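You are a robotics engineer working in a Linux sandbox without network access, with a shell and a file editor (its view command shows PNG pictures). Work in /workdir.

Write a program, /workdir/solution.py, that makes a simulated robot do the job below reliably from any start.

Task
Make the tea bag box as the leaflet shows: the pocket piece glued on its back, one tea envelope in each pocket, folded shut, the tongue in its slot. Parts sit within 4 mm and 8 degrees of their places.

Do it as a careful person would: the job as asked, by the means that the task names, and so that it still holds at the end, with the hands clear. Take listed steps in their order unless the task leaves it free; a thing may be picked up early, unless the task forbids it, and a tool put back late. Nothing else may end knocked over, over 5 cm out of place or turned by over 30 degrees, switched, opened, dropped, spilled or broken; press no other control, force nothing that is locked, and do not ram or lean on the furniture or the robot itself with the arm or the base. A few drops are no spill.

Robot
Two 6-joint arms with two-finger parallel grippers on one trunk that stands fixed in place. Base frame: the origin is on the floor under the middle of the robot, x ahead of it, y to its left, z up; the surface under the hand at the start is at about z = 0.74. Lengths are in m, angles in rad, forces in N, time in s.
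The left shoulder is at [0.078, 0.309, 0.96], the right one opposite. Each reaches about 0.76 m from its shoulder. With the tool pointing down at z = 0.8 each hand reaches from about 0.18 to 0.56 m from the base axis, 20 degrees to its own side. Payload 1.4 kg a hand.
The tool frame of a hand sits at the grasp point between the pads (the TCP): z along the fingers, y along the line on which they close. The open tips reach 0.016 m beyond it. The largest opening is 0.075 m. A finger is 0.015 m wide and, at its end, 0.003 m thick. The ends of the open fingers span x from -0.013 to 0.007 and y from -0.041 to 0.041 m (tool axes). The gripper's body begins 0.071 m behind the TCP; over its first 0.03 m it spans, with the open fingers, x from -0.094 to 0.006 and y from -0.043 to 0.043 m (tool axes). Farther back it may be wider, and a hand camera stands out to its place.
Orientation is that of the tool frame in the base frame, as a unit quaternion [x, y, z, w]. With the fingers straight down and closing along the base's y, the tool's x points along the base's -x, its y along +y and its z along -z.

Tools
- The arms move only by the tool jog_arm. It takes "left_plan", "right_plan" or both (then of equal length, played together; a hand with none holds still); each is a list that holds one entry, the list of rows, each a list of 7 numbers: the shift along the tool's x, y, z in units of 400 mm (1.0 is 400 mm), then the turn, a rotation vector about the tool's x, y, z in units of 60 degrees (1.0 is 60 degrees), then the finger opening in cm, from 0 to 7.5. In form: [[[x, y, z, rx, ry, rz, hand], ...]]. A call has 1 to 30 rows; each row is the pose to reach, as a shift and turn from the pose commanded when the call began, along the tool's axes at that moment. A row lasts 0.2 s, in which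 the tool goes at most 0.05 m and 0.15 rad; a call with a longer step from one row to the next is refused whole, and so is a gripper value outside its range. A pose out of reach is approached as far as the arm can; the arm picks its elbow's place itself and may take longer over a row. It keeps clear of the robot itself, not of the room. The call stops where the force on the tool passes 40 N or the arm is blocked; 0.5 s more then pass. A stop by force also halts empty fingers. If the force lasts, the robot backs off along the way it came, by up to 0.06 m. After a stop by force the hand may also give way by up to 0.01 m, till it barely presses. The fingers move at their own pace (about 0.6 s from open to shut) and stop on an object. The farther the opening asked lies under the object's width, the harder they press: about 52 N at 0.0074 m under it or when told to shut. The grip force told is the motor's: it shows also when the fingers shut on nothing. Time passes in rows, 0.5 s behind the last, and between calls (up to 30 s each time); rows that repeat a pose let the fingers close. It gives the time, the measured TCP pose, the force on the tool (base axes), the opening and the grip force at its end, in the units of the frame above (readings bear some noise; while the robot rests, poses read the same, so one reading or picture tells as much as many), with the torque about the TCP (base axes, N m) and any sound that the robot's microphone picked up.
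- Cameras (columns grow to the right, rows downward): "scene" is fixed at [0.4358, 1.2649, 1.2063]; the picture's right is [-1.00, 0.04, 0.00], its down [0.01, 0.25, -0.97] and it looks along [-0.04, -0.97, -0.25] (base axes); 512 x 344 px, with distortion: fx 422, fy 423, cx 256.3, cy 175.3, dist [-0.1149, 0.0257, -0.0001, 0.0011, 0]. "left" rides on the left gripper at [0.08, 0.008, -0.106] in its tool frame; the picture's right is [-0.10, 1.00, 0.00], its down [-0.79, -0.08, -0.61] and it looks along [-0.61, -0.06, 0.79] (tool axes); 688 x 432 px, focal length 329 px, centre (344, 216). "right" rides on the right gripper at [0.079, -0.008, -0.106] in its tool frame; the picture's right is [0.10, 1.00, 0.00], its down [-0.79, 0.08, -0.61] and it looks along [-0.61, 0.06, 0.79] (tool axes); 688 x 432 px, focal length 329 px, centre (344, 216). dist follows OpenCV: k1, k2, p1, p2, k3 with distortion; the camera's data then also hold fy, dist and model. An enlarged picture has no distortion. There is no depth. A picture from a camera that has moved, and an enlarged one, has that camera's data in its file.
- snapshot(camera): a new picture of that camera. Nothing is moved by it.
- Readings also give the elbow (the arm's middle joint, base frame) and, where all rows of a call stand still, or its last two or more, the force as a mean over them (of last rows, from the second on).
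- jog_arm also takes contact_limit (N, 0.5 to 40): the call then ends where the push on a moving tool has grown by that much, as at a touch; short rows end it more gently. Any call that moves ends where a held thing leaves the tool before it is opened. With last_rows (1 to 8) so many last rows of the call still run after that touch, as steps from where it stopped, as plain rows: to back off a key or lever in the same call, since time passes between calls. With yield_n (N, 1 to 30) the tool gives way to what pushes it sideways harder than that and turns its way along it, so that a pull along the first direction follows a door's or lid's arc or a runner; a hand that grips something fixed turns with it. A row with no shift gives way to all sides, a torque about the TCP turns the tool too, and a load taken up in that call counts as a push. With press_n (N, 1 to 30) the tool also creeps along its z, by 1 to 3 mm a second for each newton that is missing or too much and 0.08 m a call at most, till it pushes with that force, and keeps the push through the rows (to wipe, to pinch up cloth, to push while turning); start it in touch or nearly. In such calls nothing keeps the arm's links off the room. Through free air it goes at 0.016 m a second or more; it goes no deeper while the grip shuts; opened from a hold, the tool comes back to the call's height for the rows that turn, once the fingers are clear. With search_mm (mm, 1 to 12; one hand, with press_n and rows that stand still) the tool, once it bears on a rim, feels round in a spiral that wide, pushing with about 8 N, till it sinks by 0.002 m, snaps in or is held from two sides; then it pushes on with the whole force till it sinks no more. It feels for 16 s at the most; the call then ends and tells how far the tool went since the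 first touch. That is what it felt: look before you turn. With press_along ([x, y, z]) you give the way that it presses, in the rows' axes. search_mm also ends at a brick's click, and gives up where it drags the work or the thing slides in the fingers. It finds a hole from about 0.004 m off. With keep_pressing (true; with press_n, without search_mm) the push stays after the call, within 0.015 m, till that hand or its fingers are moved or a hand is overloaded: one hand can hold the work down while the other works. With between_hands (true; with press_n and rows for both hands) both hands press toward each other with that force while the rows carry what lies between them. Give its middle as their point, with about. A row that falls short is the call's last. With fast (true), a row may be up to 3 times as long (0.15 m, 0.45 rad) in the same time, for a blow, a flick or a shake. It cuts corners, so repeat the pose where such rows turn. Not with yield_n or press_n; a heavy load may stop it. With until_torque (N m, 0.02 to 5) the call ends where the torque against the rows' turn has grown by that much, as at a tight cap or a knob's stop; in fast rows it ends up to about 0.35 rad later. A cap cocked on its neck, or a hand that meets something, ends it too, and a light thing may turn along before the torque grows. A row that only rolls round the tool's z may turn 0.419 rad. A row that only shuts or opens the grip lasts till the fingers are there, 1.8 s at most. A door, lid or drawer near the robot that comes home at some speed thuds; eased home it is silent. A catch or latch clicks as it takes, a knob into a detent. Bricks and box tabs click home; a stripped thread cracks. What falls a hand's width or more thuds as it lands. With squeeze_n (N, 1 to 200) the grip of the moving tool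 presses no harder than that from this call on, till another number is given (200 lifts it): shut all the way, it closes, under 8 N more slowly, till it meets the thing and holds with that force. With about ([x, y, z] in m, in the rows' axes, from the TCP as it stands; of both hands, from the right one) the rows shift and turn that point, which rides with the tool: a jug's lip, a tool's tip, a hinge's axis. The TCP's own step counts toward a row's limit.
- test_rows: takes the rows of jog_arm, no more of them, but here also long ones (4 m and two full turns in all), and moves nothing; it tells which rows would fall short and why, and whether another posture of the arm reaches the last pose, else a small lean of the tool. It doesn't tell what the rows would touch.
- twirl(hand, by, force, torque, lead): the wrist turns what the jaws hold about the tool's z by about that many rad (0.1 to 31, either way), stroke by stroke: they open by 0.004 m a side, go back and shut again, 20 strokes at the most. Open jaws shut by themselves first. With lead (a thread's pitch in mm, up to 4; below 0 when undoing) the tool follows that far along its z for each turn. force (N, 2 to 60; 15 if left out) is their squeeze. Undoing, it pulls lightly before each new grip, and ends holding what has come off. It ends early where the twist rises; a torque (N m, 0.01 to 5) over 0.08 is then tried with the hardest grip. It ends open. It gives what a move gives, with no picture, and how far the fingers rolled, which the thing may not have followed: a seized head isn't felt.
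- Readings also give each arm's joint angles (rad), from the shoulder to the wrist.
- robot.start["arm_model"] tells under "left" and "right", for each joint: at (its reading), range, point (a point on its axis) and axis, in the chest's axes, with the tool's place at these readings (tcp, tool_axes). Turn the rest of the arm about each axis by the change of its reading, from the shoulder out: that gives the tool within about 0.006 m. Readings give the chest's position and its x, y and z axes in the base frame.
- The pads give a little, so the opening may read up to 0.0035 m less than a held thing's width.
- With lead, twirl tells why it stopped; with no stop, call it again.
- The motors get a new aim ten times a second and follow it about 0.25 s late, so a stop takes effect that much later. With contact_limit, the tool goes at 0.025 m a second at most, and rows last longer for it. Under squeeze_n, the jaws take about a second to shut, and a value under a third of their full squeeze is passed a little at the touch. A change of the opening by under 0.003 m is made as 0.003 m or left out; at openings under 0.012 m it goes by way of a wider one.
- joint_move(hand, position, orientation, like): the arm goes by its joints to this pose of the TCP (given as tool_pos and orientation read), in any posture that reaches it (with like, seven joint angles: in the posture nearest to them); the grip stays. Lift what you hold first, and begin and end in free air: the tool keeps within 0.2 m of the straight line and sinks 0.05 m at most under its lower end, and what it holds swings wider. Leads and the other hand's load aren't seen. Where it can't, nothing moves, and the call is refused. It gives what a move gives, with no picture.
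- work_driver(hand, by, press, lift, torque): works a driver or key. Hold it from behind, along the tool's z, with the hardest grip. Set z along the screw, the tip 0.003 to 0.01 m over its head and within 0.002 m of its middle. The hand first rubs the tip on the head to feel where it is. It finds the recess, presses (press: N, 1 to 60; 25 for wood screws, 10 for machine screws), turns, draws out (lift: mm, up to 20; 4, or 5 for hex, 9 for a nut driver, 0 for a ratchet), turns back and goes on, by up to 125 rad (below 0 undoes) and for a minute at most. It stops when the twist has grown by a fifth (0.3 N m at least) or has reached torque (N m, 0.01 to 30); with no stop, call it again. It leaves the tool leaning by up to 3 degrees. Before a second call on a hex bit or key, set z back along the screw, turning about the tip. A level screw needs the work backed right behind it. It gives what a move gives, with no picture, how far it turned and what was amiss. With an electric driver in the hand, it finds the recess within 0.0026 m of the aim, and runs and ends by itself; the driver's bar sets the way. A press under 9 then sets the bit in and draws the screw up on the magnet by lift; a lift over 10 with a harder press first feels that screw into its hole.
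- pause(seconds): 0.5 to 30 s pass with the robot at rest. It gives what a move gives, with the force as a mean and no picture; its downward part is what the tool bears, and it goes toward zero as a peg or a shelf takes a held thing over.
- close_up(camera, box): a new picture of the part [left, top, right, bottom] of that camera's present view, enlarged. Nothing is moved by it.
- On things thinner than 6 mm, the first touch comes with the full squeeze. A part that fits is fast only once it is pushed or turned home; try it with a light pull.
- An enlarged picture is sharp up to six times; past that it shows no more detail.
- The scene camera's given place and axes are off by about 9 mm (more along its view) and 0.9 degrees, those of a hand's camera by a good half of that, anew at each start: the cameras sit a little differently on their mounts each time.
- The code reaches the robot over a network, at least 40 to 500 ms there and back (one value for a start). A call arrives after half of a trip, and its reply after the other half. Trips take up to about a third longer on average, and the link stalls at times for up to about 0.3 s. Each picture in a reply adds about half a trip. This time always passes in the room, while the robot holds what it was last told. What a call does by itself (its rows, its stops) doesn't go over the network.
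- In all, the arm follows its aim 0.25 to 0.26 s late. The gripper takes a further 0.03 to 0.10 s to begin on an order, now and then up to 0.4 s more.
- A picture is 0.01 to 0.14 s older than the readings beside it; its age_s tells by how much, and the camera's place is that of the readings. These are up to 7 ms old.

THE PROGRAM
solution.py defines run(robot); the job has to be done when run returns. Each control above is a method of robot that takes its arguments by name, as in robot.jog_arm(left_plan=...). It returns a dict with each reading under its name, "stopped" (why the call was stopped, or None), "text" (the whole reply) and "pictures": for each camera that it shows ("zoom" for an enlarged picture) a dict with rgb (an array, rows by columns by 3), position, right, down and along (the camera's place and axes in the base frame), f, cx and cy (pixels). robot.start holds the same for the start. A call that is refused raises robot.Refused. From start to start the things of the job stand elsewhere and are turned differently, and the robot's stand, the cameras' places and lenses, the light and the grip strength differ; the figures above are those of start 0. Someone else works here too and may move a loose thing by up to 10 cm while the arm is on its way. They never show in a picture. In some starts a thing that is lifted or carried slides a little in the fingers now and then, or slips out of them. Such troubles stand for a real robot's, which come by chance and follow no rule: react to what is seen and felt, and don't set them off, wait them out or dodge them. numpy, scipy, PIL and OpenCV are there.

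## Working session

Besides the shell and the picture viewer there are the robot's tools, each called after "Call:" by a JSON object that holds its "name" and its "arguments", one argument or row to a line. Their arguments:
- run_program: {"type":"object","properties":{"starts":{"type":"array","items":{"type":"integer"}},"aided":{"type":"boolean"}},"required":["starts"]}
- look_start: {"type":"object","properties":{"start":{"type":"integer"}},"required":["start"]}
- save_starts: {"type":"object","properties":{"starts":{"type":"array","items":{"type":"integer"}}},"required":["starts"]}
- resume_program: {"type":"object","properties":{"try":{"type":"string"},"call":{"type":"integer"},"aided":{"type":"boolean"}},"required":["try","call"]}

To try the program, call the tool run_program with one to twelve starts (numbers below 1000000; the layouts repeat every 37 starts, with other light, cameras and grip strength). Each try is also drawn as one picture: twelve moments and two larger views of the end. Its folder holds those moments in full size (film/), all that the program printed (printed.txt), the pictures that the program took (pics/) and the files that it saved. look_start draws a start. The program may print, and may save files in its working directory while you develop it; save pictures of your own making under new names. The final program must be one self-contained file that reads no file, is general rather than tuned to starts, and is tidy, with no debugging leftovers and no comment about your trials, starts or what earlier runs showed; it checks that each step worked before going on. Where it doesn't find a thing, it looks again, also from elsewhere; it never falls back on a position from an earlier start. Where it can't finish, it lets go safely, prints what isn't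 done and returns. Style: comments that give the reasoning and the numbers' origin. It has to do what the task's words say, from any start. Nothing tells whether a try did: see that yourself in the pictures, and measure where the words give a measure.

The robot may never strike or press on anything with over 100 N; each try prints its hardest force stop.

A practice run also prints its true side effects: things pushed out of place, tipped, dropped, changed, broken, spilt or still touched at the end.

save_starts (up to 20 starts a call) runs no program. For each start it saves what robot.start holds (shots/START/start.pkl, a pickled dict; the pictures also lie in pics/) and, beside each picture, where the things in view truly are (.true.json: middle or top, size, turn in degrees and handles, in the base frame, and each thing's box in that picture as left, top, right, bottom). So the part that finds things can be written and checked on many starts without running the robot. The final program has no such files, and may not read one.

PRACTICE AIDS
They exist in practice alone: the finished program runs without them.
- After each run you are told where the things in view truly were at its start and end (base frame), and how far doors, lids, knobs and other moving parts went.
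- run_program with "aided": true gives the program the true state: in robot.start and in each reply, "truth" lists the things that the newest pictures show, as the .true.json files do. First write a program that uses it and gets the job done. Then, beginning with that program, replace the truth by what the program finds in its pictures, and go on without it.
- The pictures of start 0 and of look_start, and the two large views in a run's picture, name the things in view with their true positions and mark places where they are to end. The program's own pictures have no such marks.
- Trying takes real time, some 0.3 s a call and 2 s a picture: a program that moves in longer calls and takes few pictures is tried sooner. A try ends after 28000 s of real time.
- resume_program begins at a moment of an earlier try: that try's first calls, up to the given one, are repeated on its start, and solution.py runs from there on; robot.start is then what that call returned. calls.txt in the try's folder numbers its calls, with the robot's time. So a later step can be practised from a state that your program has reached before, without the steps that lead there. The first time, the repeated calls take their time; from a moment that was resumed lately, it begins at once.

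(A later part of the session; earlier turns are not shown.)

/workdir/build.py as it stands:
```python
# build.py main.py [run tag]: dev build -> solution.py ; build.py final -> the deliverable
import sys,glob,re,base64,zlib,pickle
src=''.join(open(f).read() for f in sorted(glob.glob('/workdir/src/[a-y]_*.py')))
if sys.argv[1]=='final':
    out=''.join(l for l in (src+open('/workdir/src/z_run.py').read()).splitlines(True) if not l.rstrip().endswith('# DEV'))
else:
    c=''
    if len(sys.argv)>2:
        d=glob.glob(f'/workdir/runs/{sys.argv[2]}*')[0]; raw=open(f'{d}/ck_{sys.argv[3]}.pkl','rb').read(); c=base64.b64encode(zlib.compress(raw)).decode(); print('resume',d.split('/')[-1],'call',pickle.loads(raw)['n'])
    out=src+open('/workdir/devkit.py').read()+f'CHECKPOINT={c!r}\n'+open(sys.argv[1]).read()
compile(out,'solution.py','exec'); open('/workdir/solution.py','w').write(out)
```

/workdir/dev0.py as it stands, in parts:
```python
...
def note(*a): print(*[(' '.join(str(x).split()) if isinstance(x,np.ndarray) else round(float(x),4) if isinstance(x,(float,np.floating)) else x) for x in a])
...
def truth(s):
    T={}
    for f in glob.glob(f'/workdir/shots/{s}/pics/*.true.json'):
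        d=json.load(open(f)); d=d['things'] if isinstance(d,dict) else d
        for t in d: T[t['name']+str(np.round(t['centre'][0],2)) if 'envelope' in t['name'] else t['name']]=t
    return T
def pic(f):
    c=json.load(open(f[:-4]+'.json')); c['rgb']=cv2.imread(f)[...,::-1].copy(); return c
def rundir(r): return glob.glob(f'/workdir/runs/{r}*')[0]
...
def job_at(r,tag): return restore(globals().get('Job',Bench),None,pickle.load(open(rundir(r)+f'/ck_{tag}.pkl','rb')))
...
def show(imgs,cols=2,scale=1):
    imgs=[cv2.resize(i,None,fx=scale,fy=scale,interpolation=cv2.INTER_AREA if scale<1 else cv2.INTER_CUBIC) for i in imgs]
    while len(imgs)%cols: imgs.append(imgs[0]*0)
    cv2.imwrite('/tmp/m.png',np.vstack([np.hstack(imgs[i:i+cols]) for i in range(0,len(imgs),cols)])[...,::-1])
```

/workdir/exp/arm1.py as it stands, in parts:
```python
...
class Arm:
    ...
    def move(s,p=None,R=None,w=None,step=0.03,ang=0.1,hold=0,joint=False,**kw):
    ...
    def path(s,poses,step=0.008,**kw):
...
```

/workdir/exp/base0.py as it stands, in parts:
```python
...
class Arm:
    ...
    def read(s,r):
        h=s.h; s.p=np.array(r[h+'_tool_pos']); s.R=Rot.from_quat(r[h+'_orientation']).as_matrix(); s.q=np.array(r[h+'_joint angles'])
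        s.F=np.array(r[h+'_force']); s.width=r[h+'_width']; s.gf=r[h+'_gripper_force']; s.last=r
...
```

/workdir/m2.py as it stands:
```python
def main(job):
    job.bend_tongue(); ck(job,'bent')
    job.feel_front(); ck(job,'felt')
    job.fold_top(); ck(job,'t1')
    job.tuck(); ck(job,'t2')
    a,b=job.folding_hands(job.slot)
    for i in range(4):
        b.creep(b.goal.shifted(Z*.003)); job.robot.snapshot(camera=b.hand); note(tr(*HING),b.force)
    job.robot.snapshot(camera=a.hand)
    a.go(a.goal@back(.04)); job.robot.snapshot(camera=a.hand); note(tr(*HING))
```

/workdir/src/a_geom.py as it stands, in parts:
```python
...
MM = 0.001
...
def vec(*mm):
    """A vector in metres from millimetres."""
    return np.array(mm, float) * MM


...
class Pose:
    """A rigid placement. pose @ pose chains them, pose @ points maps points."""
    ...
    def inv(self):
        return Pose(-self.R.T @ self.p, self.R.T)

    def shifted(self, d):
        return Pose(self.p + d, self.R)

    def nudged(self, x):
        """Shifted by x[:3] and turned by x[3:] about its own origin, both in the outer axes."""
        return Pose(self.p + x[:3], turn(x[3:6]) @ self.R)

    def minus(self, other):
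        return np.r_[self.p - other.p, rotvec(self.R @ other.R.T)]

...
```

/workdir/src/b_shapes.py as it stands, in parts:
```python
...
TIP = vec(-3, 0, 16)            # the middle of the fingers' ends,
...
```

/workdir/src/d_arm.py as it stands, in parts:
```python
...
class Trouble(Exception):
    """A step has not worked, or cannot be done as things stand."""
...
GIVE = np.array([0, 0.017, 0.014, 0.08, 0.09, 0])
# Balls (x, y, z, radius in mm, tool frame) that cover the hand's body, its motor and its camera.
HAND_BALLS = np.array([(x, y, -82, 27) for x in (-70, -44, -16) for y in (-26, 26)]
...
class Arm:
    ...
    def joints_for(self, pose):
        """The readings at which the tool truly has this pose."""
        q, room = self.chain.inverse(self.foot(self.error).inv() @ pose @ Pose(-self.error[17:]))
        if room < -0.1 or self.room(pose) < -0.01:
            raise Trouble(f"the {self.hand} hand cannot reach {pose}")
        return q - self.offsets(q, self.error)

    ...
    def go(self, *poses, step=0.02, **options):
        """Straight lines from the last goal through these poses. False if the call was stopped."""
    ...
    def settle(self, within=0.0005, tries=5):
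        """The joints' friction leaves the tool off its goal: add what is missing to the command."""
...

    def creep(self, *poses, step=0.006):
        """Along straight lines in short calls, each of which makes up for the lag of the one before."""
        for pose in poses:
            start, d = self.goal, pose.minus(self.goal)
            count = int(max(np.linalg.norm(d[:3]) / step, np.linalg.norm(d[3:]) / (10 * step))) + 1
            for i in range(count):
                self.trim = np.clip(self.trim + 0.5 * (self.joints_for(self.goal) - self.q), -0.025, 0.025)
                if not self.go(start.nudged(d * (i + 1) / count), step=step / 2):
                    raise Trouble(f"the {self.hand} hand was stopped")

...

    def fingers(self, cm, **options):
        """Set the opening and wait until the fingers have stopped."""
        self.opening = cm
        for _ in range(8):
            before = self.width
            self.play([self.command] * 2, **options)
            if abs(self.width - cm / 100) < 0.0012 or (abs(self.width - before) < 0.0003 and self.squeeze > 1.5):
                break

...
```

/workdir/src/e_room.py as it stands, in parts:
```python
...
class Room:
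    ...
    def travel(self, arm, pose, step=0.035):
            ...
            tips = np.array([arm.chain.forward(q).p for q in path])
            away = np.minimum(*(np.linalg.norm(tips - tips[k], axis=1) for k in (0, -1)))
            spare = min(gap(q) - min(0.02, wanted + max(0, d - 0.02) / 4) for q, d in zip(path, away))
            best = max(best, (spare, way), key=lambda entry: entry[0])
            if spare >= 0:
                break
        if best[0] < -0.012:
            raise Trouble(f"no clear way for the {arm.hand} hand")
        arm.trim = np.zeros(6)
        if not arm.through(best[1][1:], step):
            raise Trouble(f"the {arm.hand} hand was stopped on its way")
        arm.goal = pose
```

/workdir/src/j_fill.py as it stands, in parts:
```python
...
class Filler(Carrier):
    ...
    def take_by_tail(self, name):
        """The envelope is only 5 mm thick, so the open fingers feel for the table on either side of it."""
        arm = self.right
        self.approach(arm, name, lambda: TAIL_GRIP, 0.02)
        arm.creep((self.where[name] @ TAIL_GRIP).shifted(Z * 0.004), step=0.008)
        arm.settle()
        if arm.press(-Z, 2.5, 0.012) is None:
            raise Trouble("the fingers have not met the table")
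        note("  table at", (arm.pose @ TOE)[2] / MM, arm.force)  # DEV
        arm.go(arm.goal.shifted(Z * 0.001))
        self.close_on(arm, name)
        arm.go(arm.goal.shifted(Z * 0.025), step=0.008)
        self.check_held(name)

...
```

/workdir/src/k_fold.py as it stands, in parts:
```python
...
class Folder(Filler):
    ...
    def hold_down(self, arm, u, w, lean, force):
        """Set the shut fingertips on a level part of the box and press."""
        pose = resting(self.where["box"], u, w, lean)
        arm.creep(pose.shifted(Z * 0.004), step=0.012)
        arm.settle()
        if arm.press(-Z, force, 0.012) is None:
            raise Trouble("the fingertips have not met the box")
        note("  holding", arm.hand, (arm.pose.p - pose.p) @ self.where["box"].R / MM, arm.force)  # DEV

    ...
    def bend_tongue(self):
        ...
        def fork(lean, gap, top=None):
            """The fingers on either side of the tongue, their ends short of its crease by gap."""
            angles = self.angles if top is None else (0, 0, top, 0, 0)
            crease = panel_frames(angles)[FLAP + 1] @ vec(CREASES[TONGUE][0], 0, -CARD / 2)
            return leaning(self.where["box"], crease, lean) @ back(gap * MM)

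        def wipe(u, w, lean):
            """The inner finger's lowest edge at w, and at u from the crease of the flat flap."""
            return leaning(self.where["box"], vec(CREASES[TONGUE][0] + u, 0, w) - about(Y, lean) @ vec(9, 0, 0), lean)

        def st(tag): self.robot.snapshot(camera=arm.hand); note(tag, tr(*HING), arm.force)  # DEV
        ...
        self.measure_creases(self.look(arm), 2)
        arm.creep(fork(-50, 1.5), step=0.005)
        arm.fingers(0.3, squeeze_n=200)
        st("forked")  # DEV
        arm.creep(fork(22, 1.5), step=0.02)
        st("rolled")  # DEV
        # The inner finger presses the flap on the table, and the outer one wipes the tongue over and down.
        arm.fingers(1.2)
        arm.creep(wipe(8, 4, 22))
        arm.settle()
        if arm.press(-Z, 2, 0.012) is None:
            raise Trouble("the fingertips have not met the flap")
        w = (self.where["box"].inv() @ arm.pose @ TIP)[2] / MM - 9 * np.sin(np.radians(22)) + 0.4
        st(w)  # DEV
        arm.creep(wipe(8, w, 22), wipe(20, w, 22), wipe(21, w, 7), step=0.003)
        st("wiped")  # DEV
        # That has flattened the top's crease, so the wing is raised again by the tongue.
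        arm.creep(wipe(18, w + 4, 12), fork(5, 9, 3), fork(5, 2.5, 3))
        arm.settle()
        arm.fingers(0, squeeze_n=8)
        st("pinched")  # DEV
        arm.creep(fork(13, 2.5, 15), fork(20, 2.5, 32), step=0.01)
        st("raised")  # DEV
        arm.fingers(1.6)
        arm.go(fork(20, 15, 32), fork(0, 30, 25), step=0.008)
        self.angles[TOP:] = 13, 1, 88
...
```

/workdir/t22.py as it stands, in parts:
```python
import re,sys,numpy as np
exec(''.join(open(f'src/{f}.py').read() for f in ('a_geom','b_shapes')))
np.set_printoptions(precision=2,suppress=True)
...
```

```bash
cd /workdir && ./o 049 230 | grep -v 'sight\|unmoved\|ease' | sed 's/box=[^ ]* *[^ ]* *[^ ]*\/0//' | tail -70
```

```text
/workdir/runs/049_start0
#828 t1033 forked  tongue=24.9 flap=4.5 bottom=93.5 front=87.2 top=9.9 [-1.1 -0.7 1.3]
#836 t1041 rolled  tongue=101.5 flap=3.3 bottom=93.5 front=87.2 top=7.7 [-1.6 -4.4 1.5]
#848 t1052 2.5204  tongue=69.5 flap=-0.5 bottom=93.5 front=87.2 top=0.2 [1.1 0.4 1.2]
#864 t1068 wiped  flap=-0.0 tongue=61.1 bottom=93.5 top=-0.0 front=87.2 [3.3 2.1 0.2]
#874 t1078 pinched  tongue=41.9 flap=-1.8 bottom=93.5 front=87.2 top=2.2 [-1.8 0.2 -0.2]
#880 t1083 raised  bottom=93.5 front=87.2 flap=-1.5 tongue=46.5 top=4.7 [-1.9 -2.1 0.7]
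#883 t1087 bent  bottom=93.5 front=87.2 tongue=46.5 flap=-1.5 top=4.7 [ 3.4 2.2 -0.6]
#883 t1087 == checkpoint bent
#888 t1092   slot [0.93 0.88] [-3.36 3.66 2.25] 0.1853
#899 t1102   front at [-12.21 -0.24 -0.72] [1.9 2.2 4.2]
#900 t1104 == checkpoint felt
#913 t1117 [23.49 4.82] 21.5  tongue=46.5 flap=-1.5 bottom=93.5 front=87.2 top=5.1 [ 0.7 0. -0.5]
#915 t1118 [30. 5.] 21.5  tongue=46.5 bottom=93.5 flap=-1.5 front=87.2 top=5.1 [ 2.5 0.3 -2.4]
#917 t1120 [38.57 5.14] 21.5  bottom=93.5 tongue=46.5 front=87.2 flap=-1.5 top=5.1 [-0.8 -0.5 -1.1]
#919 t1121 [47.14 5.29] 21.5  bottom=93.5 front=87.2 tongue=46.5 flap=-1.5 top=5.1 [ 0.2 0.4 -1.6]
#921 t1123 [55.71 5.43] 21.5  bottom=93.5 front=87.2 flap=-1.5 tongue=46.5 top=5.1 [-1. 0. -0.7]
#923 t1124 [64.29 5.57] 21.5  bottom=93.5 front=87.2 flap=-1.5 top=5.1 tongue=46.5 [ 1.8 0.6 -1.7]
#925 t1125 [72.86 5.71] 21.5  bottom=93.5 front=87.2 top=5.1 flap=-1.5 tongue=46.5 [ 0. -0.6 -0.9]
#927 t1127 [81.43 5.86] 21.5  bottom=93.5 front=87.2 top=5.1 flap=-1.5 tongue=46.5 [-0.7 0.1 -0.7]
#929 t1128 [90. 6.] 21.5  bottom=93.5 front=87.2 top=5.1 flap=-1.5 tongue=46.5 [-1.3 -1.2 -0.5]
#931 t1130 [93. 15.] 21.5  bottom=93.5 front=87.2 top=5.1 flap=-1.5 tongue=46.5 [-0.6 -1.3 1.8]
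#933 t1131 [92.8 24. ] 21.5  bottom=93.5 front=87.2 top=5.1 flap=-1.5 tongue=46.5 [-2.3 -0.9 0.6]
#935 t1132 [92.6 33. ] 21.5  bottom=93.5 front=87.2 top=5.1 flap=-1.5 tongue=46.5 [ 1.8 1.3 -1.1]
#937 t1133 [92.4 42. ] 21.5  bottom=93.5 front=87.2 top=5.1 flap=-1.5 tongue=46.5 [-0.4 -0.6 0.5]
#939 t1134 [92.2 51. ] 21.5  bottom=93.5 front=87.2 top=5.1 flap=-1.5 tongue=46.5 [-1.4 -1.2 0.1]
#941 t1136 [92. 60.] 21.5  bottom=93.5 front=87.2 top=5.1 flap=-1.5 tongue=46.5 [-2.7 -3. 0.1]
#941 t1136 == checkpoint t1
#961 t1154   slot [0.2 0.84] [-0.65 0.15 0.1 ] 0.0107
#966 t1160 aim -1.8 8.5
#968 t1161   slot [0. 0.82] [-0.65 -1.36 0.11] -0.0107
#973 t1166 aim -1.8 8.5
#975 t1167   slot [0.16 0.89] [-0.47 0.23 0.11] -0.0523
#981 t1174 aim -1.8 8.5
#984 t1176   slot [0.16 0.83] [1.1 0.98 0.11] -0.0035
#986 t1178 aim -1.8 8.5
#988 t1180   slot [0. 0.86] [-1.13 -1.61 0.12] 0.005
#995 t1187 aim -1.8 8.5
#997 t1188   slot [0.16 0.89] [-0.35 0.75 0.08] -0.0083
#1004 t1195 aim -1.5 7
#1006 t1196   slot [0.2 0.85] [1.63 1.23 0.1 ] 0.0402
#1007 t1198 aim -1.5 7
#1010 t1200   slot [0. 0.8] [-1.44 -1.73 0.1 ] 0.0252
#1016 t1206 aim -1.5 7
#1019 t1209   slot [0.2 0.89] [-0.08 0.5 0.09] -0.0923
#1026 t1216 aim -1 5
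#1028 t1217   slot [0.16 0.84] [1.48 0.68 0.11] 0.0013
#1034 t1223 aim -0.5 3.5
#1036 t1224   slot [0. 0.83] [-1.43 -0.89 0.08] 0.0838
#1037 t1225 aim 0 2
#1039 t1227   slot [0.2 0.79] [-0.19 0.14 0.07] -0.1943
#1040 t1228 aim 0 0.5
#1043 t1230   slot [0.2 0.86] [-0.24 0.5 0.03] -0.1558
#1044 t1232 aim 0 -1
#1046 t1233   slot [0.2 0.87] [ 0.08 0.63 -0. ] -0.1116
#1047 t1234 aim 0 -2.5
#1051 t1238   slot [0.28 0.87] [ 0.52 1.05 -0.03] -0.0228
#1051 t1238 == checkpoint t2
#1053 t1239  front=87.2 bottom=93.5 top=5.2 flap=-1.5 tongue=46.5 [1.7 1.2 5.2]
#1055 t1240  front=87.2 bottom=93.5 top=5.2 flap=-1.5 tongue=46.5 [-1.8 -1.9 0.2]
#1057 t1242  front=87.2 bottom=93.5 top=5.2 flap=-1.5 tongue=46.5 [-1.9 -3. -0.3]
#1059 t1243  front=87.2 bottom=93.5 top=5.2 flap=-1.5 tongue=46.5 [-0.2 0.1 -1.7]
#1062 t1245  front=89.5 bottom=85.7 top=5.2 flap=-1.5 tongue=46.5
#1062 t1245 end cpu 3.5631
```

```bash
cd /workdir && cat > /tmp/t.py <<'E'
exec(open('dev0.py').read())
for run,a,b in (('048',836,867),('049',836,865)):
    job=job_at('048','front'); arm=job.right; box=job.where['box']
    if run=='049': box=job_at('049','bent').where['box']
    print(run,box)
    for n,name,kw,r in pickle.load(open(rundir(run)+'/log.pkl','rb'))['log']:
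        if a<=n<=b and name=='jog_arm':
            arm.note(r); P=box.inv()@arm.pose; h=arm.width/2/MM; s=np.sign((P.R@Y)[0])
            print(n,'inner',(P@vec(-3,s*(h+3),16)/MM+(116,0,0))[[0,2]],'outer',(P@vec(-3,-s*h,16)/MM+(116,0,0))[[0,2]],round(arm.width/MM,1),arm.force@box.R, np.round(np.degrees(np.arcsin((P.R@X)[2])),1))
E
python3 /tmp/t.py; ls runs/049*/pics | head -30
```

```text
048 ([351.   55.4 740.8] mm, [ -0.2  -0.4 102. ] deg)
836 inner [12.85  9.96] outer [-1.25 15.63] 12.2 [-0.8   0.06  0.6 ] 0.0
837 inner [11.63  6.18] outer [-2.48 11.83] 12.2 [ 1.02 -1.95 -0.61] -0.1
838 inner [10.74  3.79] outer [-3.38  9.41] 12.2 [-0.43 -0.12  0.9 ] -0.2
839 inner [10.15  1.07] outer [-3.96  6.72] 12.2 [ 0.49 -0.11  0.3 ] -0.3
840 inner [9.3  1.07] outer [-4.81  6.72] 12.2 [ 1.18 -1.17 -0.11] -0.3
841 inner [9.49 2.17] outer [-4.62  7.83] 12.2 [ 2.52 -2.58 -0.12] -0.4
842 inner [9.19 2.07] outer [-4.92  7.71] 12.2 [ 0.16  0.27 -0.1 ] -0.2
843 inner [9.94 5.2 ] outer [-4.14 10.93] 12.2 [-1.98  3.18  0.82] 0.1
844 inner [9.66 4.28] outer [-4.41 10.03] 12.2 [-0.74  2.29  1.41] 0.1
845 inner [9.41 2.88] outer [-4.66  8.64] 12.2 [-1.3   1.09  1.11] 0.1
846 inner [9.37 0.77] outer [-4.68  6.54] 12.2 [-0.88  3.55  0.92] 0.2
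847 inner [9.16 0.37] outer [-4.9   6.14] 12.2 [ 1.2  -2.11  3.19] 0.2
848 inner [ 9.57 -0.04] outer [-4.49  5.74] 12.2 [-1.22  2.38  4.02] 0.2
850 inner [ 9.28 -0.  ] outer [-4.8   5.72] 12.2 [ 2.11 -1.71  6.29] 0.0
851 inner [9.26 0.23] outer [-4.84  5.92] 12.2 [ 2.87 -4.83  4.47] -0.4
852 inner [10.05  0.17] outer [-3.76  5.77] 11.9 [-1.16  1.25  2.81] -0.3
853 inner [12.82  1.08] outer [-1.24  6.84] 12.2 [-2.59  1.25  2.11] -0.1
854 inner [14.36  0.36] outer [0.3  6.15] 12.2 [-3.22  3.12  1.92] -0.0
855 inner [16.99  0.33] outer [2.95 6.15] 12.2 [-3.08  1.87  1.12] 0.0
856 inner [20.02  0.41] outer [6.24 6.07] 11.9 [-0.56 -2.65  2.18] -0.2
857 inner [20.09  0.22] outer [6.18 5.57] 11.9 [ 1.67 -2.31  3.38] -0.5
858 inner [20.34  0.51] outer [6.24 5.33] 11.9 [ 1.26 -2.73  0.98] -0.2
859 inner [20.57  0.41] outer [6.35 4.84] 11.9 [ 0.31 -3.86  1.98] -0.7
860 inner [20.62  0.23] outer [6.28 4.25] 11.9 [ 1.25 -2.83  2.28] -0.4
861 inner [20.58  0.28] outer [6.13 3.88] 11.9 [ 0.33 -3.76  2.18] -0.4
862 inner [20.94  0.66] outer [6.37 3.8 ] 11.9 [ 0.92 -3.89  2.68] -0.5
863 inner [21.18  0.61] outer [6.54 3.36] 11.9 [ 0.71 -3.43  1.58] -0.2
864 inner [21.28  0.3 ] outer [6.56 2.61] 11.9 [ 0.52 -2.37  0.99] -0.6
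865 inner [21.6   0.34] outer [6.81 2.17] 11.9 [ 0.54 -2.78  1.68] -0.3
867 inner [24.48  2.46] outer [9.43 4.6 ] 12.2 [-2.24  2.92  0.72] -0.6
049 ([350.   56.7 739.5] mm, [ -0.3  -0.6 102.2] deg)
837 inner [11.16 10.14] outer [-2.91 15.89] 12.2 [-2.12  2.49  1.33] 0.0
838 inner [9.48 7.47] outer [-4.6  13.18] 12.2 [-1.83  2.44  0.53] -0.0
839 inner [9.36 4.88] outer [-4.74 10.57] 12.2 [0.32 0.03 0.9 ] -0.1
840 inner [8.5  2.69] outer [-5.59  8.37] 12.2 [ 0.27 -1.59  0.18] -0.3
841 inner [8.54 2.9 ] outer [-5.57  8.57] 12.2 [ 0.27  0.76 -0.19] -0.3
842 inner [8.06 3.06] outer [-6.03  8.78] 12.2 [-0.52  0.43 -0.7 ] 0.0
843 inner [8.1  3.29] outer [-6.    8.97] 12.2 [ 0.86 -1.2  -0.71] 0.1
844 inner [8.1  3.29] outer [-6.    8.97] 12.2 [ 0.7  -1.47 -0.81] 0.1
845 inner [8.03 3.09] outer [-6.07  8.77] 12.2 [ 1.37 -1.21 -1.31] 0.1
846 inner [7.93 2.89] outer [-6.17  8.57] 12.2 [ 0.84 -1.31  0.29] 0.1
847 inner [7.85 2.09] outer [-6.25  7.77] 12.2 [ 0.16 -1.17  1.19] 0.1
849 inner [7.5  1.99] outer [-6.6   7.67] 12.2 [-1.27  2.62  1.13] 0.1
850 inner [8.29 2.21] outer [-5.82  7.86] 12.2 [ 0.83 -0.91  1.99] -0.0
851 inner [10.09  3.28] outer [-4.01  8.96] 12.2 [-2.33  2.95  0.93] 0.0
852 inner [13.19  2.86] outer [-0.91  8.55] 12.2 [-3.11  3.12  1.14] 0.1
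853 inner [16.02  2.83] outer [1.94 8.57] 12.2 [-2.83  2.95  1.83] 0.1
854 inner [21.24  2.95] outer [7.13 8.62] 12.2 [-1.39  1.1   1.71] -0.1
855 inner [20.39  2.  ] outer [6.46 7.28] 11.9 [ 2.27 -3.79  3.36] -0.7
856 inner [20.58  1.92] outer [6.49 6.76] 11.9 [ 2.63 -3.04  2.37] -0.1
857 inner [20.4   2.09] outer [6.15 6.46] 11.9 [ 1.55 -1.89  2.78] -0.3
858 inner [20.66  2.23] outer [6.29 6.17] 11.9 [ 1.85 -3.8   2.86] -0.1
859 inner [21.15  2.34] outer [6.68 5.9 ] 11.9 [ 3.14 -3.97  2.26] -0.5
860 inner [20.96  2.02] outer [6.39 5.13] 11.9 [ 1.48 -2.18  2.68] 0.1
861 inner [21.1   2.13] outer [6.43 4.78] 11.9 [ 2.16 -4.27  2.06] -0.3
862 inner [21.48  2.32] outer [6.75 4.54] 11.9 [ 1.36 -2.24  0.68] -0.1
863 inner [21.38  2.32] outer [6.29 4.13] 12.2 [ 1.36 -3.67  0.16] 0.0
865 inner [21.83  6.02] outer [6.81 8.3 ] 12.2 [-0.48  0.61  0.51] 0.7
1000_right.json
1000_right.png
1002_right.json
1002_right.png
1004_right.json
1004_right.png
1006_right.json
1006_right.png
1026_right.json
1026_right.png
1033_right.json
1033_right.png
1040_right.json
1040_right.png
1049_right.json
1049_right.png
1053_right.json
1053_right.png
1063_right.json
1063_right.png
1072_right.json
1072_right.png
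1076_right.json
1076_right.png
1085_right.json
1085_right.png
1094_right.json
1094_right.png
1102_right.json
1102_right.png
```

```bash
cd /workdir && ls runs | tr '\n' ' '; cat > /tmp/t.py <<'E'
import pickle,glob,numpy as np
np.set_printoptions(precision=1,suppress=True)
for d in sorted(glob.glob('/workdir/runs/02[3-8]*')):
    try: lg=pickle.load(open(d+'/log.pkl','rb'))['log']
    except Exception as e: continue
    out=[]
    for h in('left','right'):
        F=np.array([r[h+'_force'] for n,name,kw,r in lg if h+'_force' in r and n<140])
        if len(F)>20: out.append((np.percentile(F[:,2],[0,5,50,95,100]),np.percentile(np.linalg.norm(F[:,:2],axis=1),[50,95])))
    if out: print(d[-12:],*[f'{a}{b}' for a,b in out])
E
python3 /tmp/t.py
```

```text
002_start0 003_start0 004_start0 005_start0 007_start0 008_start0 009_start0 010_start0 011_start0 012_start0 013_start0 014_start0 015_start0 016_start0 017_start0 018_start0 019_start0 019_start9 020_start0 020_start9 021_start0 021_start9 022_start0 022_start9 023_start0 023_start3 023_start9 024_start0 025_start0 026_start0 027_start0 027_start9 028_start9 029_start0 030_start0 031_start0 032_start0 033_start0 034_start0 035_start0 036_start0 037_start0 038_start0 039_start0 040_start0 041_start0 042_start0 043_start0 044_start0 045_start0 046_start0 047_start0 048_start0 049_start0 s/023_start0 [-2.1 -1.   0.   1.3  2. ][0.8 3.1] [-2.  -1.1  0.1  2.3  7.3][1.  2.9]
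s/023_start3 [-2.1 -1.2  0.   1.   1.6][0.9 2.7] [-2.  -1.3 -0.2  1.2  1.9][1.1 3.8]
s/023_start9 [-2.2 -1.3  0.2  1.1  1.7][1.4 3.8] [-1.7 -1.3  0.1  1.1  1.7][0.8 3.2]
s/024_start0 [-0.9 -0.7 -0.1  0.9  0.9][0.7 1.3] [-0.8 -0.5  0.1  1.   1. ][1.5 2.6]
s/025_start0 [-1.5 -1.   0.5  3.   8.1][0.9 3.7] [-1.7 -0.8  0.   1.1  4. ][0.9 3.2]
s/026_start0 [-1.5 -0.9  0.2  1.8  5.5][0.8 2.8] [-1.9 -1.  -0.1  1.1  1.7][0.9 2.9]
s/027_start0 [-2.3 -1.   0.3  2.9  8. ][0.9 2.9] [-1.8 -1.1  0.2  1.1  4.8][0.8 3.1]
s/027_start9 [-1.7 -1.3  0.   1.2  2. ][1.2 3.5] [-1.8 -1.2  0.1  0.9  1.8][0.9 2.7]
```

```bash
cd /workdir && grep -h 'creases' runs/048*/out.txt runs/049*/out.txt | sed 's/box=[^ ]* *[^ ]* *[^ ]*\/0//' | cut -c1-220; python3 - <<'E'
p='src/d_arm.py'; s=open(p).read()
a=s.index('    def creep('); b=s.index('    def fingers(')
s=s[:a]+'''    def creep(self, *poses, step=0.006, bearing=None):
        """Along straight lines in short calls, each of which makes up for the lag of the one before.
        With bearing (N), the tool slides over what it presses on and keeps about that force on it."""
        if bearing:
            self.trim = self.command - self.joints_for(self.goal)
        for pose in poses:
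            start, d = self.goal, pose.minus(self.goal)
            count = int(max(np.linalg.norm(d[:3]) / step, np.linalg.norm(d[3:]) / (10 * step))) + 1
            for i in range(count):
                aim = self.goal
                if bearing:         # the arm gives by about 1 mm for each newton
                    aim = Pose((*aim.p[:2], self.pose.p[2] + np.clip(self.force[2] - bearing, -2, 2) * MM), aim.R)
                self.trim = np.clip(self.trim + 0.5 * (self.joints_for(aim) - self.q), -0.03, 0.03)
                if not self.go(start.nudged(d * (i + 1) / count), step=step / 2):
                    raise Trouble(f"the {self.hand} hand was stopped")

    def press(self, force, reach):
        """Step down until the tool pushes with this force; False if nothing is met within reach.
        The push lasts until the next move."""
        start = self.pose.p[2]
        while self.force[2] < force + FRICTION and start - self.pose.p[2] < reach and start - self.goal.p[2] < reach + 0.02:
            self.go(self.goal.shifted(Z * -0.0015))
        self.goal = Pose((*self.goal.p[:2], self.pose.p[2]), self.goal.R)
        return self.force[2] >= force + FRICTION

'''+s[b:]
s=s.replace('''# Balls (x, y, z, radius in mm, tool frame) that cover''','''FRICTION = 2.5      # N; in free air the upward force reads up to so much, from the joints' friction
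# Balls (x, y, z, radius in mm, tool frame) that cover''')
open(p,'w').write(s)
import re
for f in ('h_glue','j_fill','k_fold'):
    p=f'src/{f}.py'; s=open(p).read()
    s=re.sub(r'if arm\.press\(-Z, ([^)]*)\) is None:',r'if not arm.press(\1):',s).replace('arm.press(-Z, ','arm.press(')
    s=s.replace('arm.press(2.5,','arm.press(2,').replace('arm.press(7,','arm.press(5,')
    s=s.replace("        arm.go(arm.goal.shifted(Z * 0.001))\n        self.close_on","        arm.go(arm.goal.shifted(Z * -0.001))\n        self.close_on")
    open(p,'w').write(s)
p='src/k_fold.py'; s=open(p).read()
a=s.index('        arm.creep(wipe(8, 4, 22))'); b=s.index('        st("wiped")')
s=s[:a]+'''        arm.creep(wipe(9, 4, 20))
        arm.settle()
        if not arm.press(2, 0.012):
            raise Trouble("the fingertips have not met the flap")
        w = (self.where["box"].inv() @ arm.pose @ TIP)[2] / MM - 9 * np.sin(np.radians(20))
        st(w)  # DEV
        arm.creep(wipe(14.5, w, 20), wipe(18.5, w, 13), wipe(21, w, 7), step=0.003, bearing=3.5)
'''+s[b:]
s=s.replace('''        arm.creep(wipe(18, w + 4, 12), fork(5, 9, 3)''','''        arm.trim = np.zeros(6)
        arm.creep(wipe(18, w + 4, 12), fork(5, 9, 3)''')
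open(p,'w').write(s)
E
grep -n "press(" src/*.py; python3 build.py m2.py 048 front
```

```text
#721 t939   creases 0.9557 ([349.7  54.7 741.7] mm, [  0.1  -0.2 102.4] deg) [22.84 1.08 8.81 2.74 -3.14]  flap=1.2 tongue=1.2 top=10.2 bottom=23.5 front=0.3
#741 t958   creases 0.8938 ([347.6  56.7 740.8] mm, [  0.   -0.2 102.6] deg) [22.92 1.39 8.96 3.42 -3.09]  top=10.2 flap=1.2 tongue=1.2 bottom=23.5 front=0.3
#815 t1019   creases 0.9136 ([351.   55.4 740.8] mm, [ -0.2  -0.4 102. ] deg) [91.63 88.94 10.04 2.46 -3.32]  bottom=93.5 front=87.2 flap=1.2 tongue=1.2 top=10.2
#818 t1023   creases 0.9372 ([349.9  56.1 739.6] mm, [ -0.3  -0.5 102.2] deg) [90.7 89.85 10.29 1.83 -4.17]  bottom=93.5 front=87.2 tongue=1.2 flap=1.2 top=10.2
#822 t1027   creases 0.8806 ([349.8  56.5 739.7] mm, [ -0.2  -0.6 102.2] deg) [90.1 90.43 10.02 2.48 -3.32]  tongue=1.2 bottom=93.5 front=87.2 flap=1.2 top=10.2
#818 t1023   creases 0.9105 ([349.9  56.4 739.5] mm, [ -0.3  -0.4 102.2] deg) [90.79 89.74 10.25 1.95 -3.69]  bottom=93.5 front=87.2 tongue=1.2 flap=1.2 top=10.2
#823 t1028   creases 0.8725 ([350.   56.7 739.5] mm, [ -0.3  -0.6 102.2] deg) [90.68 89.98 9.81 2.14 -3.53]  tongue=1.2 bottom=93.5 front=87.2 flap=1.2 top=10.2
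#903 t1107   creases 0.7943 ([349.7  55.3 739.6] mm, [ -0.3  -0.4 102.4] deg) [90.62 89.84 18.49 3.82 88. ]  bottom=93.5 front=87.2 tongue=46.5 flap=-1.5 top=5.1
src/d_arm.py:174:    def press(self, force, reach):
src/h_glue.py:75:            if not arm.press(2, 0.015):
src/h_glue.py:99:            arm.press(3, 0.02)
src/h_glue.py:161:        if not arm.press(5, 0.015):
src/j_fill.py:58:        if not arm.press(2, 0.012):
src/k_fold.py:68:        if not arm.press(force, 0.012):
src/k_fold.py:133:        if not arm.press(2, 0.012):
src/k_fold.py:172:        if not arm.press(2, 0.012):
resume 048_start0 call 815
```

Call:
{"name": "resume_program", "arguments": {
  "try": "048_start0",
  "call": 815,
  "aided": true
}}

```text
start 0: the program ran to its end; ended at 1195 s after 195 calls; force stops 0; side effects: cozy front is still touched; picture: runs/050_start0/film.png
truly, at the start (base frame, m): tea bag box middle [0.435, 0.03, 0.741], turned 63.0 degrees; pleated pocket piece middle [0.379, 0.334, 0.792], turned -93.0 degrees; tea envelope middle [0.486, -0.25, 0.782], turned -110.0 degrees; tea envelope middle [0.318, -0.187, 0.782], turned -110.0 degrees; tea envelope middle [0.402, -0.218, 0.782], turned -110.0 degrees; sachet board middle [0.402, -0.218, 0.753], turned -110.0 degrees; tea bag box bottom middle [0.493, 0.001, 0.741], turned to 0.0 degrees (shut 90.0, open 0.0); tea bag box top middle [0.376, 0.06, 0.741], turned to 0.0 degrees (shut 90.0, open 0.0); craft glue middle [0.521, 0.326, 0.814], turned -93.0 degrees; glue board middle [0.436, 0.331, 0.765], turned -93.0 degrees; tea bag box front middle [0.549, -0.028, 0.741], turned to 0.0 degrees (shut 90.0, open 0.0); tea bag box flap middle [0.345, 0.075, 0.741], turned to 0.0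 degrees (shut 90.0, open 0.0); tea bag box tongue middle [0.327, 0.084, 0.741], turned to 0.0 degrees (shut 90.0, open 0.0); tea towel middle [0.576, 0.567, 0.761], its own corners [[0.457, 0.638, 0.747], [0.457, 0.482, 0.759], [0.693, 0.496, 0.747], [0.693, 0.637, 0.747]], 32% lying open; linen tray middle [0.575, 0.565, 0.76], turned -90.0 degrees; leaflet middle [0.764, -0.067, 0.873], turned -110.0 degrees
truly, at the end (base frame, m): tea bag box middle [0.347, 0.05, 0.741], turned -167.0 degrees; pleated pocket piece middle [0.348, 0.049, 0.759], turned -167.0 degrees; tea envelope middle [0.345, 0.057, 0.763], turned -167.0 degrees; tea bag box front middle [0.347, 0.054, 0.782], turned to 89.1 degrees (shut 90.0, open 0.0); tea bag box bottom middle [0.337, 0.096, 0.76], turned to 86.7 degrees (shut 90.0, open 0.0); tea bag box top middle [0.361, -0.011, 0.751], turned to 31.7 degrees (shut 90.0, open 0.0); tea bag box flap middle [0.367, -0.036, 0.774], turned to 26.1 degrees (shut 90.0, open 0.0); tea bag box tongue middle [0.368, -0.041, 0.791], turned to 65.1 degrees (shut 90.0, open 0.0); glue board middle [0.412, 0.328, 0.765], turned -94.0 degrees; sachet board middle [0.402, -0.218, 0.753], turned -110.0 degrees; craft glue middle [0.496, 0.323, 0.814], turned -89.0 degrees; leaflet middle [0.764, -0.067, 0.873], turned -110.0 degrees
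truly, parts that move: tea bag box bottom turns from 90 (shut) to 0 (open) degrees: 0 at the start, 0 to 93.6 on the way, 86.7 at the end; tea bag box top turns from 90 (shut) to 0 (open) degrees: 0 at the start, 0 to 64.2 on the way, 31.7 at the end; tea bag box front turns from 90 (shut) to 0 (open) degrees: 0 at the start, 0 to 89.1 on the way, 89.1 at the end; tea bag box flap turns from 90 (shut) to 0 (open) degrees: 0 at the start, -0.6 to 48.2 on the way, 26.1 at the end; tea bag box tongue turns from 90 (shut) to 0 (open) degrees: 0 at the start, 0 to 122 on the way, 65.1 at the end
```

```bash
cd /workdir && cat > o <<'E'
#!/bin/bash
# print the log of the newest (or the named) run
d=$(ls -d /workdir/runs/${1}* | tail -1); echo $d; grep -v ' spot \| view \|   left \|   right \|^    \| sight \| unmoved \|  ease ' $d/out.txt | cut -c1-${2:-200}
E
./o 050 230 | sed 's/box=[^ ]* *[^ ]* *[^ ]*\/0//; s/bottom=93.5//; s/front=87.2//' | grep -v ' slot \| aim '| tail -70
```

```text
/workdir/runs/050_start0
#818 t1023   creases 0.9115 ([349.9  56.4 739.5] mm, [ -0.2  -0.5 102.3] deg) [90.45 90.06 10.19 2.23 -3.21]    tongue=1.2 flap=1.2 top=10.2
#824 t1028   creases 0.87 ([350.   56.6 739.7] mm, [ -0.3  -0.6 102.2] deg) [90.23 90.35 9.92 2.12 -2.92]  tongue=1.2   flap=1.2 top=10.2
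#829 t1034 forked  tongue=24.6 flap=4.7   top=10.0 [ 0.2 -0.6 0.6]
#837 t1042 rolled  tongue=99.5 flap=3.2   top=8.1 [-4.4 -3.7 0.4]
#851 t1055 1.0514  tongue=73.5 flap=-0.0   top=0.0 [-0.8 -1.5 4.9]
#863 t1066 wiped  tongue=101.9 flap=-0.0   top=0.0 [ 2.2 -0.6 2.4]
#878 t1080 pinched  tongue=93.3 flap=-0.3   top=2.4 [ 0.3 0. -0.1]
#884 t1086 raised  tongue=75.3 flap=7.2   top=28.1 [-2.5 -4. 0.7]
#887 t1090 bent    tongue=65.1 flap=0.4 top=8.1 [ 2.7 1.8 -0.1]
#887 t1090 == checkpoint bent
#904 t1107   front at [-12.73 1.03 -1.34] [-2. -2.6 5.1]
#905 t1107 == checkpoint felt
#909 t1112   creases 0.9368 ([350.   54.4 739.4] mm, [ -0.2  -0.6 102.4] deg) [89.39 90.96 9.05 -0.08 87.96]    tongue=65.1 flap=0.4 top=8.1
#918 t1121 [14.05 0.92] 21.5  tongue=65.1 flap=0.4   top=9.7 [ 2.6 -1. -1.3]
#920 t1123 [22.03 2.96] 21.5  tongue=65.1 flap=2.5   top=19.1 [-1.2 0.3 -0.1]
#922 t1124 [30. 5.] 21.5  tongue=65.1 flap=5.7   top=26.9 [ 0.3 -1.2 -0.9]
#924 t1126 [38.57 5.14] 21.5  tongue=65.1 flap=6.4   top=36.0 [ 0.3 -0.5 -1.2]
#926 t1127 [47.14 5.29] 21.5  tongue=65.1 flap=6.3   top=44.7 [ 0. -0.9 -1.6]
#928 t1128 [55.71 5.43] 21.5  tongue=65.1 flap=6.2   top=53.8 [ 1.8 -0.1 -1.4]
#930 t1130 [64.29 5.57] 21.5  tongue=65.1 flap=7.9   top=61.5 [-0.3 -1.4 -1.2]
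#932 t1131 [72.86 5.71] 21.5  tongue=65.1 flap=22.0   top=64.2 [ 0.5 -1.8 -0.6]
#934 t1132 [81.43 5.86] 21.5  tongue=65.1 flap=48.2   top=63.3 [ 0.3 -0.5 -0.7]
#936 t1134 [90. 6.] 21.5    tongue=65.2 flap=26.1 top=31.7 [-0.1 -0.3 -0.5]
#938 t1135 [93. 15.] 21.5    tongue=65.1 flap=26.1 top=31.7 [-2.1 -1.1 0. ]
#940 t1137 [92.8 24. ] 21.5    tongue=65.1 flap=26.1 top=31.7 [ 2.1 -0.3 1. ]
#942 t1138 [92.6 33. ] 21.5    tongue=65.1 flap=26.1 top=31.7 [ 1.3 -0.5 -0.4]
#944 t1139 [92.4 42. ] 21.5    tongue=65.1 flap=26.1 top=31.7 [-1.6 -1.2 1.3]
#946 t1140 [92.2 51. ] 21.5    tongue=65.1 flap=26.1 top=31.7 [-2.4 -1.9 0.4]
#948 t1141 [92. 60.] 21.5    top=31.7 tongue=65.1 flap=26.1 [-2.6 -1.5 0. ]
#948 t1141 == checkpoint t1
#967 t1159   crease 0.202 -2.2956 11.1301 [-6.43 0.14 7.65]    top=31.7 flap=26.1 tongue=65.1 [-2.8 -1.8 0.1]
#970 t1161   crease 0.198 -2.2281 10.6602 [-5.89 -0.73 8.14]    top=31.7 flap=26.1 tongue=65.1 [-1.4 -2.1 -0.2]
#978 t1169   crease 0.2157 -1.5232 10.0443 [-4.57 0.42 6.63]    top=31.7 flap=26.1 tongue=65.1 [-2.1 -0.2 -0.3]
#983 t1174   crease 0.2157 -0.5416 10.8665 [-4.41 0.06 4.74]    top=31.7 flap=26.1 tongue=65.1 [0.6 0.2 0.7]
#987 t1177   crease 0.2255 3.5584 14.2117 [-3.65 -0.15 2.94]    top=31.7 flap=26.1 tongue=65.1 [-2. -2.1 0.3]
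#990 t1180   crease 0.3434 4.0878 13.9087 [-2.82 -0.13 2.05]    top=31.7 flap=26.1 tongue=65.1 [-1. -1.1 0.7]
#993 t1182   crease 0.3367 4.3778 13.6426 [-2.26 -0.15 0.77]    top=31.7 flap=26.1 tongue=65.1 [-0.5 -1.9 2.8]
#996 t1185   crease 0.3265 4.786 13.9794 [-2.19 -0.24 0.3 ]    top=31.7 flap=26.1 tongue=65.1 [0.3 0.5 5.7]
#999 t1187   crease 0.3367 4.9183 14.1391 [-2.22 -0.83 0.01]    top=31.7 flap=26.1 tongue=65.1 [-1.7 -1.8 6.8]
#999 t1187 == checkpoint t2
#1001 t1188    top=31.7 flap=26.1 tongue=65.1 [1.1 0.9 6.8]
#1003 t1190    top=31.7 flap=26.1 tongue=65.1 [-1.5 -3. 0. ]
#1005 t1191    top=31.7 flap=26.1 tongue=65.1 [3.9 3.3 0.2]
#1007 t1193    top=31.7 flap=26.1 tongue=65.1 [-1.8 -1.4 -0.9]
#1010 t1195  front=89.1 bottom=86.7 top=31.7 flap=26.1 tongue=65.1
#1010 t1195 end cpu 2.9022
```

```bash
cd /workdir
cat > /tmp/t.py <<'E'
exec(open('dev0.py').read())
for run,a,b in (('050',846,866),):
    job=job_at('048','front'); arm=job.right; box=job_at(run,'bent').where['box']
    print(run,box)
    for n,name,kw,r in pickle.load(open(rundir(run)+'/log.pkl','rb'))['log']:
        if a<=n<=b and name=='jog_arm':
            arm.note(r); P=box.inv()@arm.pose; h=arm.width/2/MM; s=np.sign((P.R@Y)[0])
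            print(n,'inner',(P@vec(-3,s*(h+3),16)/MM+(116,0,0))[[0,2]],'outer',(P@vec(-3,-s*h,16)/MM+(116,0,0))[[0,2]],round(arm.width/MM,1),arm.force@box.R, np.round(np.degrees(np.arcsin((P.R@X)[2])),1))
fs=sorted(glob.glob(rundir('050')+'/pics/*right.png'),key=lambda f:int(os.path.basename(f).split('_')[0]))
print([os.path.basename(f)[:-10] for f in fs])
fs48=sorted(glob.glob(rundir('048')+'/pics/*right.png'),key=lambda f:int(os.path.basename(f).split('_')[0]))
im=[pic(f)['rgb'][130:290,230:470] for f in fs[3:9]+fs48[-3:]]
show(im,3,2.1)
E
python3 /tmp/t.py
```

```text
050 ([350.   56.6 739.7] mm, [ -0.3  -0.6 102.2] deg)
846 inner [8.92 3.54] outer [-5.38  8.71] 12.2 [-1.38  0.71 -0.19] -0.1
847 inner [8.84 2.91] outer [-5.45  8.12] 12.2 [-0.49  2.45  1.43] -0.1
848 inner [8.74 1.62] outer [-5.55  6.82] 12.2 [-0.91  0.49  1.81] -0.1
849 inner [8.73 1.32] outer [-5.55  6.52] 12.2 [-0.49  0.49  2.91] -0.1
850 inner [8.85 1.02] outer [-5.43  6.22] 12.2 [-1.28  1.05  4.91] -0.1
852 inner [10.36  0.95] outer [-3.63  6.07] 11.9 [-1.26  2.58  4.43] 0.3
853 inner [10.94  1.34] outer [-3.   6.6] 11.9 [-2.26  2.7   4.03] 0.5
854 inner [11.43  1.49] outer [-2.59  6.54] 11.9 [ 1.33 -2.47  3.67] -0.0
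855 inner [11.88  1.44] outer [-2.26  6.15] 11.9 [ 0.65 -3.23  2.37] -0.4
856 inner [12.8   1.08] outer [-1.43  5.49] 11.9 [-0.27 -3.25  3.47] 0.0
857 inner [13.07  1.34] outer [-1.27  5.4 ] 11.9 [ 0.17 -4.07  5.06] 0.2
858 inner [14.92  1.85] outer [0.45 5.41] 11.9 [-0.62 -3.87  1.76] -0.1
859 inner [16.49  1.77] outer [1.93 4.95] 11.9 [ 0.24 -3.25  2.97] 0.0
860 inner [16.62  1.74] outer [1.98 4.49] 11.9 [-0.83 -3.94  2.66] -0.4
861 inner [16.87  1.77] outer [2.18 4.27] 11.9 [-1.17 -3.15  3.37] -0.0
862 inner [16.47  1.53] outer [1.72 3.63] 11.9 [-1.04 -2.05  2.38] 0.2
864 inner [17.69  4.71] outer [2.73 7.41] 12.2 [-3.46  1.97  0.73] -0.0
865 inner [17.66  5.67] outer [2.8  8.88] 12.2 [-3.79  2.34  1.43] -0.1
866 inner [16.26  5.04] outer [1.3  7.73] 12.2 [-0.66 -0.67 -0.7 ] 0.1
['879', '882', '888', '893', '901', '915', '927', '943', '949', '952', '957', '974', '983', '985', '987', '989', '991', '993', '995', '998', '1000', '1002', '1004', '1006', '1008', '1010', '1012', '1014', '1033', '1036', '1044', '1049', '1053', '1056', '1059', '1062', '1065', '1067', '1070', '1072', '1074']
```

```bash
cd /workdir && cat > /tmp/t.py <<'E'
exec(open('dev0.py').read())
T=truth(0)
for k,t in T.items():
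    if 'box' in k or 'piece' in k: print(k,{a:b for a,b in t.items() if a not in('name','box')})
fs=sorted(glob.glob(rundir('050')+'/pics/*right.png'),key=lambda f:int(os.path.basename(f).split('_')[0]))
im=[pic(f)['rgb'][60:400,170:560] for f in [fs[i] for i in (12,17,19,20,21,22)]]
show(im,3,1.3)
E
python3 /tmp/t.py; grep -h "piece=" runs/046*/out.txt runs/027_start0/out.txt | cut -c1-200
```

```text
tea bag box {'centre': [0.435, 0.03, 0.741], 'size': [0.08, 0.092, 0.002], 'yaw': 63.0, 'tilt': 0, 'foot_top_z': [0.74, 0.741]}
pleated pocket piece {'centre': [0.379, 0.334, 0.792], 'size': [0.078, 0.089, 0.036], 'yaw': -93.0, 'tilt': 90, 'foot_top_z': [0.748, 0.837]}
tea bag box bottom {'centre': [0.493, 0.001, 0.741], 'moves': 'turns', 'axis': [-0.45, -0.89, 0.0], 'pivot': [0.476, 0.01, 0.741], 'now': 0.0, 'shut_open': [90.0, 0.0]}
tea bag box top {'centre': [0.376, 0.06, 0.741], 'moves': 'turns', 'axis': [0.45, 0.89, 0.0], 'pivot': [0.394, 0.051, 0.741], 'now': 0.0, 'shut_open': [90.0, 0.0]}
tea bag box front {'centre': [0.549, -0.028, 0.741], 'handles': [[0.577, -0.056, 0.741]], 'moves': 'turns', 'axis': [-0.45, -0.89, 0.0], 'pivot': [0.51, -0.008, 0.741], 'now': 0.0, 'shut_open': [90.0, 0.0]}
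tea bag box flap {'centre': [0.345, 0.075, 0.741], 'moves': 'turns', 'axis': [0.45, 0.89, 0.0], 'pivot': [0.358, 0.069, 0.741], 'now': 0.0, 'shut_open': [90.0, 0.0]}
tea bag box tongue {'centre': [0.327, 0.084, 0.741], 'moves': 'turns', 'axis': [0.45, 0.89, 0.0], 'pivot': [0.331, 0.082, 0.741], 'now': 0.0, 'shut_open': [90.0, 0.0]}
#179 t262 box=[435.  30. 741.]/63.0/0 piece=[379. 334. 792.]/-93.0/90 envelope=[ 486. -250.  782.]/-110.0/90 envelope=[ 318. -187.  782.]/-110.0/90 envelope=[ 402. -218.  782.]/-110.0/90 glue=[521. 32
#208 t299 piece=[317. 198. 758.]/-49.0/0
#301 t412 box=[435.  30. 741.]/63.0/0 piece=[436.  30. 812.]/64.0/1
#311 t422 box=[435.  30. 741.]/63.0/0 piece=[436.  30. 780.]/64.0/1
#319 t429 box=[435.  30. 741.]/63.0/0 piece=[437.  30. 775.]/63.0/1
#338 t468 box=[434.  30. 741.]/63.0/0 piece=[436.  30. 761.]/64.0/1
```

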